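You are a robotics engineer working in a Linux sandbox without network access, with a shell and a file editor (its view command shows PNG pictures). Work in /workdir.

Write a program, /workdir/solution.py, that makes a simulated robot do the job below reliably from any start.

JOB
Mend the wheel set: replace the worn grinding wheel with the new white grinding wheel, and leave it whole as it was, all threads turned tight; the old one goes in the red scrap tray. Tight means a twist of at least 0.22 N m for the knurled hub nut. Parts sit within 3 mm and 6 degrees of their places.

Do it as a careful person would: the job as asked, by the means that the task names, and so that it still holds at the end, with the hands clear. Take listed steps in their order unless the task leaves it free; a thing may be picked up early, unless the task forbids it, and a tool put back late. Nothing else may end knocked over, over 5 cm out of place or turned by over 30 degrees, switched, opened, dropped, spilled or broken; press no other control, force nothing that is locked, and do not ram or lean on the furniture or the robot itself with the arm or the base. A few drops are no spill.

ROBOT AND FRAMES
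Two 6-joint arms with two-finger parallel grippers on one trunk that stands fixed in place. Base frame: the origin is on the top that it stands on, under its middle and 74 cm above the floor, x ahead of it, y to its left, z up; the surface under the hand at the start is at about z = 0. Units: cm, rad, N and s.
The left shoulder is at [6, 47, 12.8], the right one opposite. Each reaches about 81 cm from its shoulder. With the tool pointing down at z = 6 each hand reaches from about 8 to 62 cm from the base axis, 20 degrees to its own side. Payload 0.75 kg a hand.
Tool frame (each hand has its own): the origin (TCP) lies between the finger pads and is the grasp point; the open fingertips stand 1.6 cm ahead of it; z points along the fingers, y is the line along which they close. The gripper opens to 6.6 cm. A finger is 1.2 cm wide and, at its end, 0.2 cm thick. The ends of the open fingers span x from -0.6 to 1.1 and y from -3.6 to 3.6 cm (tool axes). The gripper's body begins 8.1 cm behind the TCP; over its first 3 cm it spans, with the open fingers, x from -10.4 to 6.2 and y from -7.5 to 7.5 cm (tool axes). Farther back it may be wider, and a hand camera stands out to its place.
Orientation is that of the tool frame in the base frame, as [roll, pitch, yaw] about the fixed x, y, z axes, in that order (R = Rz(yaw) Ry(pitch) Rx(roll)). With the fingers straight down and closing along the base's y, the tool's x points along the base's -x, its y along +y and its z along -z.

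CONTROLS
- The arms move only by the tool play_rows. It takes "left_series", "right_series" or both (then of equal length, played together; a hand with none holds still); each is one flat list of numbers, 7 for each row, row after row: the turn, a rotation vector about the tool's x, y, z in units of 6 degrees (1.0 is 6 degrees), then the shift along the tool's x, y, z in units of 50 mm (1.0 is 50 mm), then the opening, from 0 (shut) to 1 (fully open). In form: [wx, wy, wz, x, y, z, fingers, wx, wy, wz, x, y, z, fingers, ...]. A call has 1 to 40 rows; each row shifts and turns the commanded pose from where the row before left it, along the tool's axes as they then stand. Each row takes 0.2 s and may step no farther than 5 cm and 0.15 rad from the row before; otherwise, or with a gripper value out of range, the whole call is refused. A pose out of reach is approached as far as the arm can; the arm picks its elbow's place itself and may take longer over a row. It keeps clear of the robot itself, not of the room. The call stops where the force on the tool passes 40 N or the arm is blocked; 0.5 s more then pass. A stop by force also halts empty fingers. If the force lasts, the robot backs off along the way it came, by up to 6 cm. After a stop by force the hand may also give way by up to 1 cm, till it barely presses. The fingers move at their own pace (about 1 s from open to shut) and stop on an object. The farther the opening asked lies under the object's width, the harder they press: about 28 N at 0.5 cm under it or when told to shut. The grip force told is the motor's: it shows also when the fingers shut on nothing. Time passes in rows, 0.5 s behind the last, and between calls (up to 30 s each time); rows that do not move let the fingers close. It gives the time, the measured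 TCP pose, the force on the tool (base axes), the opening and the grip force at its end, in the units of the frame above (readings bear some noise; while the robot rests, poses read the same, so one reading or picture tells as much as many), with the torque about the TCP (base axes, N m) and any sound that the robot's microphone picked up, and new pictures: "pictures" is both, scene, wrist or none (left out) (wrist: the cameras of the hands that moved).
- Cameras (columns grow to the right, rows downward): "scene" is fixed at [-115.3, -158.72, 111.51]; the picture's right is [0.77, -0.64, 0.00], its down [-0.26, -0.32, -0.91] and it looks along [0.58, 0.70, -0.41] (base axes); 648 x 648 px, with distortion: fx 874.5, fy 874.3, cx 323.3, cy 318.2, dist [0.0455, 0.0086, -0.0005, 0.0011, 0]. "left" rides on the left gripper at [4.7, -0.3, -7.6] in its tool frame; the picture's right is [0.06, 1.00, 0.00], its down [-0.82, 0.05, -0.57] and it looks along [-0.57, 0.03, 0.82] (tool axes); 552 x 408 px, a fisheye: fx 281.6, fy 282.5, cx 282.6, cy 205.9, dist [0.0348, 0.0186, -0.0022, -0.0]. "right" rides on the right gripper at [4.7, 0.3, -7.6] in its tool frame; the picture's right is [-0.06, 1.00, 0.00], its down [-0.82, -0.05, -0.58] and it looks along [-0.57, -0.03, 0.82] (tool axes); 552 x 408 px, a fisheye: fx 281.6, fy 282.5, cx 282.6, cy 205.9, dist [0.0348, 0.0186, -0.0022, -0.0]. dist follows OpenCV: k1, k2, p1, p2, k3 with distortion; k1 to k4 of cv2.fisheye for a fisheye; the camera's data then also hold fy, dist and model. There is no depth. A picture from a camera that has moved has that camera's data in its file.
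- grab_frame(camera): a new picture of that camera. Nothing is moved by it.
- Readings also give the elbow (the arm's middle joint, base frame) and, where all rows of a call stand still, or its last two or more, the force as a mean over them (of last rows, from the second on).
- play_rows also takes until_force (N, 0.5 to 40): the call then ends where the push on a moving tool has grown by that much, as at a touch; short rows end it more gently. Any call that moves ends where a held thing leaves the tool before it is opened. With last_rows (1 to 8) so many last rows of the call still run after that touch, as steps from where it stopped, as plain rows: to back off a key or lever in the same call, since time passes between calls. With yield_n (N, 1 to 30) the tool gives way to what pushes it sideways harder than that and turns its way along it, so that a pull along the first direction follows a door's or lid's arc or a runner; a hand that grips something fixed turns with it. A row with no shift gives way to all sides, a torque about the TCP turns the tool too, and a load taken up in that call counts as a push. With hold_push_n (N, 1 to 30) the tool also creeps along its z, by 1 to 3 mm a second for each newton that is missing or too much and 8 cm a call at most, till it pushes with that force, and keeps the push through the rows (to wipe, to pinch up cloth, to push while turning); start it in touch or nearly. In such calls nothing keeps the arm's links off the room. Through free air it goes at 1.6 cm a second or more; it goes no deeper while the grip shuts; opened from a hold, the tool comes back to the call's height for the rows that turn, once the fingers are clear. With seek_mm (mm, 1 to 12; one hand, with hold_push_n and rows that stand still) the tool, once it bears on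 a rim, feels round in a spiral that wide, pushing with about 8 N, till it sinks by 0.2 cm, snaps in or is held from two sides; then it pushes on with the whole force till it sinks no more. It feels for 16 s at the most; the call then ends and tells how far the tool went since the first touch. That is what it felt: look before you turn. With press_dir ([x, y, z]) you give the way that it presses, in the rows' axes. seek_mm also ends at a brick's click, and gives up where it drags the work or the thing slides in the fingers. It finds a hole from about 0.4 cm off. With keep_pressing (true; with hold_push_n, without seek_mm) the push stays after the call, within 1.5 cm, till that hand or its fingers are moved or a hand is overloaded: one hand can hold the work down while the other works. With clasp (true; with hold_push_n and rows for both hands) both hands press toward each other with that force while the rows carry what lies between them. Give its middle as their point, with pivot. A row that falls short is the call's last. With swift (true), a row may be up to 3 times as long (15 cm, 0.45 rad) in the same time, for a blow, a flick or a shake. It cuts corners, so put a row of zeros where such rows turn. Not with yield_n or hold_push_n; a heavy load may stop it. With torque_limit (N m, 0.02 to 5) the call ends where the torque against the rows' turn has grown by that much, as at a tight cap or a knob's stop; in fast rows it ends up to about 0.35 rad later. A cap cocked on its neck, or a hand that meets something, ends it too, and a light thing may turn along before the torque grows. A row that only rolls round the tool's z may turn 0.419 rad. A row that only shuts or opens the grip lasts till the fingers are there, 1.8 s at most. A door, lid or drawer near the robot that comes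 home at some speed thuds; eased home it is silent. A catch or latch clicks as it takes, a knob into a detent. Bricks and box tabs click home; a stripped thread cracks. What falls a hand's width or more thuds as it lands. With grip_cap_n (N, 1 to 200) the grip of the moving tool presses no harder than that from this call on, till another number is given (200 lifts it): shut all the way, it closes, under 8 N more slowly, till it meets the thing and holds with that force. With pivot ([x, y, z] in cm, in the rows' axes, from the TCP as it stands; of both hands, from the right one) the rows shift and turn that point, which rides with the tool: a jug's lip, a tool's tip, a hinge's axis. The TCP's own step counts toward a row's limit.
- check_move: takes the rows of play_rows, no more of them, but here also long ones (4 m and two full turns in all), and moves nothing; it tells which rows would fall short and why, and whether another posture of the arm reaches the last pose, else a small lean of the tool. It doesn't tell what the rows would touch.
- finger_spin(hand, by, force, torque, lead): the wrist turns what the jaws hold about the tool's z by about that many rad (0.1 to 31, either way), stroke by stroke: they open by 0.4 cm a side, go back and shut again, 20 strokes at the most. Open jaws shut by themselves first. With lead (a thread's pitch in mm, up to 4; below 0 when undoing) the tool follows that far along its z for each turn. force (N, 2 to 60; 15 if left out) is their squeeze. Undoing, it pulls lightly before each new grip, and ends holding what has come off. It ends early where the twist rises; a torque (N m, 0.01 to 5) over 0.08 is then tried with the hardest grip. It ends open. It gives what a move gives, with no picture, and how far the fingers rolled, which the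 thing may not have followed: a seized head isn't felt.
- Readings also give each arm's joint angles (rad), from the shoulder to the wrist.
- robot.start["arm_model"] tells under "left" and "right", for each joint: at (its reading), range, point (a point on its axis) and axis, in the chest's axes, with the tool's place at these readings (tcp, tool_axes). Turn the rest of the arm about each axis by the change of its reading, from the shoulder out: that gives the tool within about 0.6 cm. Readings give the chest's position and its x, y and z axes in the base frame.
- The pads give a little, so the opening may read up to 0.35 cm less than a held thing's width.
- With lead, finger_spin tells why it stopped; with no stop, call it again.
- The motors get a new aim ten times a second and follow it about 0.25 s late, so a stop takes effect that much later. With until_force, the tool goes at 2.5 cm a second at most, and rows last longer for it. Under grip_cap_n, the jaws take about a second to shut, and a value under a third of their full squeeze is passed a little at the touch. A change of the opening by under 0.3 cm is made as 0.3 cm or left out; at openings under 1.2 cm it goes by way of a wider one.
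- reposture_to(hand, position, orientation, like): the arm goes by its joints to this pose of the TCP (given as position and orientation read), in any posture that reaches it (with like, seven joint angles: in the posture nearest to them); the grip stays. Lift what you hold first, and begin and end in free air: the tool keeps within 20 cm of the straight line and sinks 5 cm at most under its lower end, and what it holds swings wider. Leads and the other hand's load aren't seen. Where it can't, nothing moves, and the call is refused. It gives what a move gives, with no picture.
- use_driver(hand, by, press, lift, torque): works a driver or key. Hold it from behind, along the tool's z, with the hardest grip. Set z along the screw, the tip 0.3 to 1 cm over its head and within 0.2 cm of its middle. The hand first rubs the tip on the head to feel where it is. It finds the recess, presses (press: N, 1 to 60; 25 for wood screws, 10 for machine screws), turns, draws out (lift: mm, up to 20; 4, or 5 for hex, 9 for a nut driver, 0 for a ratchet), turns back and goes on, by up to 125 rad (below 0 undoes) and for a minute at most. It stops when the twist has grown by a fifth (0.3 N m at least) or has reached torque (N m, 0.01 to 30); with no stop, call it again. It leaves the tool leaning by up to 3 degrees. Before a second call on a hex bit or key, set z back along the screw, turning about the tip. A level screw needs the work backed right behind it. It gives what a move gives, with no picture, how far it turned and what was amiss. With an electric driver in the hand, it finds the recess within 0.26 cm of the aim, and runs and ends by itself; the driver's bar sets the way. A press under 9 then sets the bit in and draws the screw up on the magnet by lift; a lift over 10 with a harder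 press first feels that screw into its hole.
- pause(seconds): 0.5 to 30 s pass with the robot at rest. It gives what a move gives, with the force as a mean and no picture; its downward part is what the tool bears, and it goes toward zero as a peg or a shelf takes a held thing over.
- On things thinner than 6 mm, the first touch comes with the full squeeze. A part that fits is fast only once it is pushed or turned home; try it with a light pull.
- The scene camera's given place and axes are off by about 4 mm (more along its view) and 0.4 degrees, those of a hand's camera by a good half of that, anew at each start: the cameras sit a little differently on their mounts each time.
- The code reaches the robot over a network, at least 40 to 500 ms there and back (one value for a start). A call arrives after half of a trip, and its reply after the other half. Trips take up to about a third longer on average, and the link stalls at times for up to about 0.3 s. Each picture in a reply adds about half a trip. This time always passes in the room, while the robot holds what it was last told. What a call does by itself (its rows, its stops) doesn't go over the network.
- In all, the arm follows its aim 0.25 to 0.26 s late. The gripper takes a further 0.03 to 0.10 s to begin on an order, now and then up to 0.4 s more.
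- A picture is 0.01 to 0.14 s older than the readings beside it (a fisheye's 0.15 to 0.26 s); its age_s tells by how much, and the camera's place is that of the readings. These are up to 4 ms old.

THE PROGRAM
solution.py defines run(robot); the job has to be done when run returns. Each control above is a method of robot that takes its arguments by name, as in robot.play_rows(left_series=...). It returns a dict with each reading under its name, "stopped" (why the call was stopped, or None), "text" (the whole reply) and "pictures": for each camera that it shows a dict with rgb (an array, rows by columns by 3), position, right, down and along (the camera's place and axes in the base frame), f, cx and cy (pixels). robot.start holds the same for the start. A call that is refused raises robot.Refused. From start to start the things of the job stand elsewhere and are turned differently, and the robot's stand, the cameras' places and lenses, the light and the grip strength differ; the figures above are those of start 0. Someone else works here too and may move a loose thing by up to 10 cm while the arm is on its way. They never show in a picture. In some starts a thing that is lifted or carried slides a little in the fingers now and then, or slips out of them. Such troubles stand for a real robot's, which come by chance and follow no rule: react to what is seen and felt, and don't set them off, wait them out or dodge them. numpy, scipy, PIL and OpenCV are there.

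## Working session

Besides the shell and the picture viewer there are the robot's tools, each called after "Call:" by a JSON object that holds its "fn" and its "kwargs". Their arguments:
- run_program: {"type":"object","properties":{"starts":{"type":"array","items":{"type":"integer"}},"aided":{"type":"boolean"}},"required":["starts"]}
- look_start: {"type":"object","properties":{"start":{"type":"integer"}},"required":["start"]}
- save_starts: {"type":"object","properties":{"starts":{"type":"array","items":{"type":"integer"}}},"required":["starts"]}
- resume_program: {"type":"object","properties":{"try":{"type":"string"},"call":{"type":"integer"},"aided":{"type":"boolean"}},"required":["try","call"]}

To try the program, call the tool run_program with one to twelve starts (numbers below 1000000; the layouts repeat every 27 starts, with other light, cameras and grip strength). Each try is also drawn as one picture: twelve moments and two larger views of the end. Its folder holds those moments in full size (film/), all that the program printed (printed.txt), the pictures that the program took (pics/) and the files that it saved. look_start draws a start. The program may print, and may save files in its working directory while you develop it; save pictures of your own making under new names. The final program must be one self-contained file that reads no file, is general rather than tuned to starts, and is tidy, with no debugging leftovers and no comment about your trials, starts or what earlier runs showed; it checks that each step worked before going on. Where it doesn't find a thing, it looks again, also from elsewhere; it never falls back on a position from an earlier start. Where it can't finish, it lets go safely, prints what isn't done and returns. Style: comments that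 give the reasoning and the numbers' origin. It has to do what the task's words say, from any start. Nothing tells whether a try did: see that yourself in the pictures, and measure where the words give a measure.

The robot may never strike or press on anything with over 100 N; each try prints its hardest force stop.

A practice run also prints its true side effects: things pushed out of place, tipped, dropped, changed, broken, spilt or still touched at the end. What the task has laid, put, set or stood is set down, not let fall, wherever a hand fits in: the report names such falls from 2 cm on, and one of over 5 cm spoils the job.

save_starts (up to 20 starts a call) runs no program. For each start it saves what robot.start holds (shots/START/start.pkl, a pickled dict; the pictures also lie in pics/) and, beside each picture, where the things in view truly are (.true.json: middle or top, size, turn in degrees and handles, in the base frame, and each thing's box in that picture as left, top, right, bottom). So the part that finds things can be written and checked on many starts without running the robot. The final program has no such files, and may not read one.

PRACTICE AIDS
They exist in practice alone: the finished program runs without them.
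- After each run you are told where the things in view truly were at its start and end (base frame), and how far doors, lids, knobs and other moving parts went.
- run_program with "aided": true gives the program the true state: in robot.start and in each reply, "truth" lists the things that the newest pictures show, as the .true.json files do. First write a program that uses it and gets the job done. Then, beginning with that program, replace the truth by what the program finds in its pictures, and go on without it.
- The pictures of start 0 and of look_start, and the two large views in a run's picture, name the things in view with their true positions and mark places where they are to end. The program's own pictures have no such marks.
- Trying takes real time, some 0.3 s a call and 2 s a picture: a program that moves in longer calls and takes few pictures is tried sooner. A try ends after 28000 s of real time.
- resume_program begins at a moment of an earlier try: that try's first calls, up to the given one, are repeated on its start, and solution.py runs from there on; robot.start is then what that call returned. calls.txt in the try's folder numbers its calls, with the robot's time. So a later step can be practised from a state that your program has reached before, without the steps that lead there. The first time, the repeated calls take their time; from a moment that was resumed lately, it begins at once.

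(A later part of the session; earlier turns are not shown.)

```bash
cd /workdir; cat src/80_handling.py src/90_job.py dev/dbg.py dev/r_job.py
```

```text
# ---------------------------------------------------------------- moving a part

TIGHT = 0.5  # N m as read: twice what is asked, since the reading includes up to 0.1 of friction


def tilt_of(thing):
    return np.degrees(np.arccos(min(1.0, thing.R[2, 2])))


class Handler(Bench):
    """Takes parts and sets them down. A step that fails brings the hand back into free air
    and raises a Mishap."""

    def __init__(self, robot):
        super().__init__(robot)
        self.planner = Planner(self.room)

    def refind(self, thing, views, reach=13.0):
        """Follow a thing that may have been shifted. Returns whether the views show it."""
        turn = 0.2 if thing.name == "tray" else 0.0
        step = min(thing.radius / 5, 1.5)
        trials = grid(thing.p, reach, step, thing.p[2], np.unique(turn * np.arange(-4, 5)))
        found, score = self.search(views, thing, trials, step, turn)
        if score < FOUND:
            return False
        thing.p, thing.R = found[:3], about(2, found[3]) @ thing.R
        adjust(views, self.room.things, [([thing], FLAT[:5] + [turn / 2])], reaches=(12, 8, 5, 3, 2))
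        return True

    def check_grip(self, arm):
        """Make sure that the part is still between the fingers, and note where that puts it."""
        part, (p, R) = arm.held, arm.pose
        part.p, part.R = p + R @ arm.in_hand[0], R @ arm.in_hand[1]
        if abs(arm.gap - grip_width(part)) > 0.45:
            arm.held, arm.weight = None, 0.0
            raise Mishap(f"the {part.name} is not in the fingers")

    def measure_grip(self, arm, views):
        """See how the part sits in the fingers, since it shifts there as it is gripped and carried."""
        self.check_grip(arm)
        part, (p, R) = arm.held, arm.pose
        if part.is_wheel:
            trials = grid(np.zeros(3), 3.0, 0.5, 0)
            trials[:, :3] = part.p + trials[:, :3] @ part.R.T
            found, score = self.search(views, part, trials, 0.5)
            if score < FOUND:
                raise Mishap(f"the {part.name} does not show in the fingers")
            part.p = found[:3]
            adjust(views, self.room.things, [([part], [0.5, 0.5, 0.2, 0.05, 0.05, 0])], slack=(0.15, 0.004))
        else:
            adjust(views, self.room.things, [([part], [0.4, 0.4, 0.3, 0.08, 0.08, 0])], reaches=(20, 12, 8, 5, 3))
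            # Shading on a ring's walls feigns a tilt of 2 degrees, so only a larger one is believed.
            if np.dot(part.R[:, 2], R @ arm.in_hand[1][:, 2]) > np.cos(np.radians(4)):
                part.R = R @ arm.in_hand[1]
                adjust(views, self.room.things, [([part], [0.4, 0.4, 0.3, 0, 0, 0])], reaches=(5, 3))
        arm.in_hand = R.T @ (part.p - p), R.T @ part.R

    def pick_up(self, way):
        """Take a part and lift it clear. Returns False, with nothing touched, if it has been shifted."""
        arm, part = way.arm, way.part
        self.go_home(self.room.other(arm))
        self.travel(arm, way.q[-1])
        if part.on is not self.hub:
            if not self.refind(part, [arm.look()]):
                raise Mishap(f"the {part.name} is not where it was")
            if np.linalg.norm(part.p - way.place) > 1.0:
                return False
        way.place = part.p
        way.lay_out()
        self.reach_in(way)
        if threaded(part, part.on):
            self.unscrew(way)
        self.lift(way)
        return True

    def reach_in(self, way):
        arm, (p, R) = way.arm, way.laden[-1]
        if way.gap < FULL_GAP:
            arm.fingers(way.gap)
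        # Stop short first: beside a wheel's rim, or with the fingertips just over a ring. Then put
        # the tips in by only so much that a finger which lands on the part doesn't press hard.
        before = way.empty[0] if way.part.is_wheel else (p + (way.part.height + 0.3) * UP, R)
        entered = before[0] + 1.5 * unit(p - before[0]), before[1]
        arm.settle(*before)
        if not (arm.ease(entered) and arm.ease((p, R), step=0.6)):
            arm.glide(*way.empty, step=0.8)
            raise Mishap(f"the fingers did not get round the {way.part.name}")
        arm.settle()

    def lift(self, way):
        arm, part = way.arm, way.part
        if part.is_wheel and part.on is not self.hub:
            arm.weight = 0.3 * WHEEL_WEIGHT  # the lower finger tips the wheel up as it closes
            arm.fingers(1.5, rows=5)
        arm.fingers(0.0)
        arm.held, arm.in_hand = part, way.in_hand
        if abs(arm.gap - grip_width(part)) < 0.45:
            arm.weight = WHEEL_WEIGHT if part.is_wheel else 0.0
            # A short pull first, and then one of 4 cm at a time, shows a jam before it is forced.
            ps, Rs = between(way.laden[::-1], 0.4, 0.02)
            poses = list(zip(ps, Rs))[1:]
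            stages = np.unique(np.r_[0, 3, np.arange(9, len(poses) - 3, 10), len(poses)])
            if all(arm.ease(*poses[first:last], give=0.65) and abs(arm.gap - grip_width(part)) < 0.45
                   for first, last in zip(stages, stages[1:])):
                part.on = None
                return self.check_grip(arm)
            if abs(arm.gap - grip_width(part)) > 0.45:
                arm.held, arm.weight = None, 0.0
                arm.glide(*way.laden[:1])
                raise Mishap(f"the {part.name} slipped out of the fingers")
            arm.ease(*way.laden[1:])
        self.let_go(way)
        raise Mishap(f"the {part.name} did not come up")

    def let_go(self, way):
        """Open the fingers, at a wheel so slowly that the lower one lets it down, and draw back."""
        arm = way.arm
        arm.held, arm.weight = None, 0.4 * arm.weight
        arm.fingers(way.gap, rows=int(1.5 * (way.gap - arm.gap)) + 1 if way.part.is_wheel else 1)
        arm.weight = 0.0
        if way.part.is_wheel:
            arm.glide(*way.empty[:-1], step=0.45, turn=0.04)
        arm.glide(way.empty[-1])

    def watch(self, way):
        """Views of the part in the fingers and of its place. A hand sees a ring that it holds from
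        above, but a wheel only edge on, so there the other hand has to look."""
        arm, part = way.arm, way.part
        if not part.is_wheel:
            return [arm.look()]
        arm.rest()
        arm.claim = way.q
        try:
            return self.look_at(self.room.other(arm), part.p - 3 * UP, (26, 34, 42), [part] + self.room.group(way.on))
        finally:
            arm.claim = None

    def carry(self, take, on, place):
        """Bring the held part over its place, following a rest or tray that has been shifted.

        Returns the way to set it down and the views taken there."""
        arm, part = take.arm, take.part
        for _ in range(4):
            self.go_home(self.room.other(arm))
            way = self.planner.onward(take, on, place)
            if way is None:
                raise Mishap(f"no way was found to carry the {part.name} to its place")
            stopped = arm.play(self.planner.carry(way, arm.goal))
            self.check_grip(arm)
            if stopped:
                raise Mishap(f"the {arm.side} arm was stopped: {stopped}")
            arm.settle()
            self.check_grip(arm)
            views = self.watch(way)
            self.measure_grip(arm, views)
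            if on is not None and on is not self.hub:
                if not self.refind(on, views):
                    raise Mishap(f"the {on.name} is not where it was")
                place = place_on(part, on)
            if np.linalg.norm(place - way.place) < 1.5:
                way.place = place
                return way, views
        raise Mishap(f"the {on.name} does not stay in its place")

    def lower(self, way, views):
        """Bring the held part down to its seat. Where it catches, lift it and try a little to one side."""
        arm, part, place = way.arm, way.part, way.place
        for attempt in range(7):
            way.place = place + (0.25 if attempt > 1 else 0.0) * heading(2.5 * attempt)
            way.lay_out(arm.in_hand)
            if self.descend(way):
                return
            arm.ease(way.laden[0])
            self.check_grip(arm)
            arm.settle()
            self.measure_grip(arm, [views[0].arm.look()])
        raise Mishap(f"the {part.name} does not go down to its seat")

    def descend(self, way):
        arm, part, (top, _), (p, R) = way.arm, way.part, way.laden[0], way.laden[-1]
        # On the spindle a part can catch on the tip and on the shoulder under the thread.
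        stops = [top - (OVER_SPINDLE - foot) * UP for foot in (SPINDLE_TIP - 0.8, 14.1) if way.on is self.hub]
        stops = [stop for stop in stops if stop[2] > p[2] + 0.3]
        arm.settle(stops[0] + 1.6 * UP if stops else p + 1.6 * UP, R)
        for stop in stops + [p]:
            self.check_grip(arm)
            if stop is p and way.on is not self.hub:
                arm.weight *= 0.6  # the wheel's far side is borne from here on
            if arm.ease((stop, R), step=0.3 if arm.pose[0][2] - stop[2] < 2 else 0.5):
                continue
            if not threaded(part, way.on):
                return False
            # The nut has only 1 mm of play; turning it back and forth shakes it off the tip's chamfer.
            spin = arm.chain.sign * arm.goal[5]
            arm.roll(spin - 1.2 * np.sign(spin))
            arm.roll(spin)
            if arm.lag[2] > 0.4:
                return False
        self.check_grip(arm)
        return True

    def set_down(self, take, on, place):
        """Carry the held part to its place, set it down there and see that it stays."""
        way, views = self.carry(take, on, place)
        arm, part, place = way.arm, way.part, way.place
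        self.lower(way, views)
        part.p, part.R, part.on = place, np.eye(3), on
        if threaded(part, on):
            arm.held = None
            self.screw_on(way)
            part.p = place = self.hub.p + SEATS["nut"] * UP
        self.let_go(way)
        if not self.refind(part, [views[0].arm.look()], reach=4.0):
            raise Mishap(f"the {part.name} does not show at its place")
        if np.linalg.norm(part.p - place) > {None: 2.5, "hub": 0.5, "rest": 1.0, "tray": 3.5}[on and on.name]:
            raise Mishap(f"the {part.name} is not on its seat")
        if on is self.hub:
            part.p = place

    def grip_nut(self, arm, spin):
        """Take a new grip on the nut with the wrist turned to an end of its range."""
        arm.fingers(6.2)
        arm.roll(spin)
        # At this height the fingers have the nut wherever it is on its 6 mm of thread.
        p = self.hub.p + from_above(Thing("nut", UP), SEATS["nut"])[0]
        arm.settle(p, axes(-UP, arm.pose[1][:, 0]))
        arm.fingers(0.0)

    def unscrew(self, way):
        """The nut has 4 to 4.6 turns of thread; six strokes make 5.4 turns."""
        arm = way.arm
        spin = arm.chain.sign * arm.goal[5]
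        for _ in range(6):
            self.grip_nut(arm, STROKE)
            arm.roll(-STROKE)
        arm.fingers(FULL_GAP)
        arm.roll(spin)
        way.place = way.part.p = place_on(way.part, self.hub)
        way.lay_out()
        arm.settle(*way.laden[-1])

    def screw_on(self, way):
        """Run the nut down under a light push, and tighten it in small steps."""
        arm, turned = way.arm, 0.0
        spin = arm.chain.sign * arm.goal[5]
        for _ in range(9):
            self.grip_nut(arm, -STROKE)
            p, R = arm.chain.pose(arm.goal)
            arm.glide((p - 0.25 * UP, R))
            snug = arm.roll(STROKE, torque_limit=0.3)
            turned += (arm.chain.sign * arm.q[5] + STROKE) / (2 * np.pi)
            twist = 0.0
            while snug and twist < TIGHT and arm.chain.sign * arm.goal[5] < STROKE and snug is not None:
                arm.roll(arm.chain.sign * arm.goal[5] + 0.06)
                twist = max(twist, arm.twist)
            if twist > 0.35:
                break
        arm.fingers(FULL_GAP)
        arm.roll(spin)
        self.turned, self.twist = turned, twist


# ---------------------------------------------------------------- the job

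class Job(Handler):
    def prepare(self):
        self.survey()
        room = self.room
        self.tray = room.named("tray")[0]
        rests = [rest for rest in room.named("rest") if room.group(rest) == [rest]]
        (least, swept), self.rest = max(((self.planner.rehearse(rest), rest) for rest in rests), key=lambda entry: entry[0][0])
        if not least:
            raise Trouble("the wheels cannot be moved without touching something")
        self.keep_free = np.vstack([swept, np.r_[self.rest.p + 2 * UP, 7.8]])
        self.steps = [("nut", None), ("collar", None), ("flange", None), ("pink wheel", self.rest), ("spacer", None), ("worn wheel", self.tray)]
        self.steps += [(name, self.hub) for name in ("white wheel", "spacer", "pink wheel", "flange", "collar", "nut")]

    def bring(self, part, on):
        for attempt in range(5):
            try:
                if not any(arm.held for arm in self.arms):
                    place = place_on(part, on) if on else self.planner.parking(part, self.keep_free)
                    ways = place is not None and self.planner.plan(part, on, place)
                    if not ways:
                        raise Trouble(f"no way was found to move the {part.name}")
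                    if not self.pick_up(ways[0]):
                        continue
                return self.set_down(ways[0], on, place)
            except Mishap as mishap:
                log("MISHAP", mishap)
                if "did not come up" not in str(mishap) and "seat" not in str(mishap):
                    self.robot.grab_frame(camera="scene")
                    log([vs(t) for t in self.room.things[3:]])
                    raise
        raise Trouble("moved")


import pickle, os, time, threading, sys, types, traceback
T0=time.time(); ALARM=[600]
def _watch():
    while time.time()-T0<ALARM[0]: threading.Event().wait(2)
    log('WATCHDOG'); os._exit(3)
threading.Thread(target=_watch,daemon=True).start()
np.set_printoptions(precision=2, suppress=True, linewidth=190)
NAMES={'pink grinding wheel':'pink wheel','white grinding wheel':'white wheel','worn grinding wheel':'worn wheel','steel flange':'flange','brass thrust collar':'collar','knurled hub nut':'nut','green wheel spacer':'spacer','wheel rest':'rest','red scrap tray':'tray','leaflet':'leaflet'}
SPY=[None]
def log(*a):
    with open('log.txt','a') as f: print(*(['#%d %.0fs'%(SPY[0].n,SPY[0].t)] if SPY[0] else []),*a,file=f)
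class Spy:
    """counts calls, keeps the newest truth"""
    def __init__(s,robot,n=0): s.r=robot; s.start=robot.start; s.Refused=robot.Refused; s.n=n; s.truth=robot.start.get('truth',[]); s.t=0; SPY[0]=s; s.aided='truth' in robot.start; s.last={}; s.call=None
    def __getattr__(s,name):
        def f(**kw):
            try: d=getattr(s.r,name)(**kw)
            except s.Refused as e: log('REFUSED',name,str(e)[:300]); raise
            s.n+=1; s.call=(name,kw)
            if d.get('truth'):
                s.truth=d['truth']
                for t in s.truth:
                    if 'centre' not in t: continue
                    old=s.last.setdefault(t['name'],[]); c=np.array(t['centre'])
                    if t['name']!='wheel rest': del old[:-1]
                    if not old or min(np.linalg.norm(c-o) for o in old)>0.25:
                        if old and (t['name'] not in NAMES or NAMES[t['name']] in('rest','tray','leaflet') or c[2]<5): log('      TRUTH',t['name'],old[-1],'->',c,t.get('tilt'))
                        old.append(c)
            s.t=d.get('time_s',s.t)
            extra=[l for l in d['text'].split('\n') if not l.startswith(('left_','right_','chest','time_s','taken','left joints','right joints','truth'))]
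            if extra or d['stopped']: log('   %s'%(name),d['stopped'] or '',[e[:400] for e in extra if e not in str(d['stopped'])])
            return d
        return f
def true_of(spy,name):
    return [t for t in spy.truth if NAMES.get(t['name'])==name]
def versus(thing):
    """estimate minus truth"""
    ts=true_of(SPY[0],thing.name)
    if not ts: return '%s %s (no truth)'%(thing.name,thing.p)
    c=thing.p+thing.R[:,2]*(thing.height/2); t=min(ts,key=lambda t:np.linalg.norm(np.array(t['centre'])[:2]-c[:2]))
    return '%s %s err %s tilt %.1f/%s'%(thing.name,thing.p,c-t['centre'],np.degrees(np.arccos(min(1,thing.R[2,2]))),t.get('tilt'))
def draw(view,edges=None,k=1):
    im=cv2.resize(view.picture['rgb'][:,:,::-1],None,fx=k,fy=k,interpolation=cv2.INTER_CUBIC)
    if edges is not None:
        for (u,v),w in zip(edges.target-edges.miss[:,None]*edges.normal,edges.weight): cv2.circle(im,(int((u+.5)*k),int((v+.5)*k)),int(k>1),(0,255,0) if w>0.08 else (0,0,255),-1)
    return im
def boot():
    m=types.ModuleType(__name__); m.__dict__.update(globals()); sys.modules[__name__]=m
class P(pickle.Pickler):
    def persistent_id(s,o): return 'robot' if isinstance(o,Spy) else None
def save(o,tag):
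    f=open(tag+'.pkl','wb'); P(f).dump((o,SPY[0].n)); f.close(); log('saved',tag)
def load(path,robot=None):
    class U(pickle.Unpickler):
        def find_class(s,m,n): return globals()[n] if n in globals() and isinstance(globals()[n],type) and not m.startswith(('numpy','scipy')) else super().find_class(m,n)
        def persistent_load(s,i): return robot
    return U(open(path,'rb')).load()

def wrapm(cls,name,before=None,after=None):
    f=getattr(cls,name)
    def g(s,*a,**k):
        if before: before(s,*a,**k)
        r=f(s,*a,**k)
        if after: after(s,r,*a,**k)
        return r
    setattr(cls,name,g)
SHIFT=[np.zeros(3)]; LAST={}; NP=[0]
def fresh():
    if SPY[0].aided: SPY[0].grab_frame(camera='scene')
def vs(thing):
    ts=true_of(SPY[0],thing.name)
    if not ts: return '%s %s (no truth)'%(thing.name,thing.p)
    c=thing.p+thing.R[:,2]*(thing.height/2 if thing.name!='rest' else 2.3)-SHIFT[0]; t=min(ts,key=lambda t:np.linalg.norm(np.array(t['centre'])[:2]-c[:2]))
    return '%s %s err %s tilt %.1f/%s true %s'%(thing.name,thing.p,c-t['centre'],tilt_of(thing),t.get('tilt'),t['centre'])
def shot(tag,views,things):
    for v in views:
        e=Edges(v,things); e.match(2); e.miss=((e.target-e.uv)*e.normal).sum(1); e.weight=e.score*(np.abs(e.miss)<1.2)
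        NP[0]+=1; cv2.imwrite('v%02d_%s.jpg'%(NP[0],tag.replace(' ','')),draw(v,e))
        pickle.dump((v.picture,v.q,v.arm.side,v.arm.gap,[(t.name,t.p,t.R) for t in things],SPY[0].truth),open('v%02d.pkl'%NP[0],'wb'))
REC=[]
def held(arm):
    ts=true_of(SPY[0],arm.held.name) if arm.held else []
    return 'true %s tilt %s'%(ts[0]['centre']-(JOB[0].hub.p-SHIFT[0]),ts[0]['tilt']) if ts else ''
JOB=[None]
def hooks():
    wrapm(Bench,'search',after=lambda s,r,views,thing,*a:log('  search',thing.name,len(views),r[0],round(r[1],2)))
    wrapm(Arm,'ease',after=lambda s,r,*a,**k:log('  ease',s.side,r,'z %.2f'%s.pose[0][2],'lag',s.lag,'gap',s.gap,held(s)))
    wrapm(Arm,'read',after=lambda s,r,reply:REC.append(dict(side=s.side,n=SPY[0].n,t=SPY[0].t,q=s.q.copy(),goal=getattr(s,'goal',s.q).copy(),rub=getattr(s,'rubbing',np.zeros(6)).copy(),weight=getattr(s,'weight',0),aim=getattr(s,'aim',None),call=SPY[0].call,stopped=reply.get('stopped'),held=getattr(getattr(s,'held',None),'name',None),F=reply[s.side+'_wrist_force'],M=reply[s.side+'_moment'],stack=[f.name for f in traceback.extract_stack()[-9:-2] if f.name!='g'])))
    wrapm(Arm,'roll',after=lambda s,r,to,**k:log('  roll %.2f -> %.2f'%(to,s.chain.sign*s.q[5]),'twist',s.twist,'lag',s.lag,'gap',s.gap))
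    wrapm(Handler,'refind',after=lambda s,r,t,views,**k:(log('  refind',r,vs(t)),shot('refind '+t.name,views,s.room.things)))
    wrapm(Handler,'measure_grip',after=lambda s,r,arm,views:(log('  grip',arm.in_hand[0],np.degrees(arm.in_hand[1][:,2]),vs(arm.held),'slack',views[0].slack[:3]),shot('grip '+arm.held.name,views,s.room.things)))
    wrapm(Handler,'pick_up',before=lambda s,w:log('PICK',w.part.name,w.arm.side,'bearing %.0f roll %.0f clear %.1f'%(np.degrees(w.bearing),np.degrees(w.roll),w.clearance),w.q[-1]))
    wrapm(Handler,'lower',before=lambda s,w,v:log('LOWER',w.part.name,w.place,'bearing %.0f clear %.1f'%(np.degrees(w.bearing),w.clearance),w.q[-1]))
    wrapm(Handler,'screw_on',after=lambda s,r,w:log('SCREWED',s.turned,s.twist))
def run(robot):
    boot(); ALARM[0]=2400; hooks()
    if RESUME:
        spy=Spy(robot); (job,SHIFT[0]),spy.n=load(RESUME,spy)
    else:
        spy=Spy(robot); job=Job(spy)
    JOB[0]=job
    try:
        if not RESUME:
            job.prepare()
            t=true_of(spy,'nut')
            if t: SHIFT[0]=(job.hub.p-t[0]['centre'])*[1,1,0]
            log('SHIFT',SHIFT[0],'cpu',time.process_time())
        while job.steps:
            save((job,SHIFT[0]),'s%02d'%(12-len(job.steps)))
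            name,on=job.steps[0]; job.bring(job.room.named(name)[0],on); job.steps.pop(0)
        for a in job.arms: job.go_home(a)
    except Exception: log(traceback.format_exc())
    pickle.dump(REC,open('rec.pkl','wb'))
    log('END cpu',time.process_time(),'wall',time.time()-T0)
RESUME=None
```

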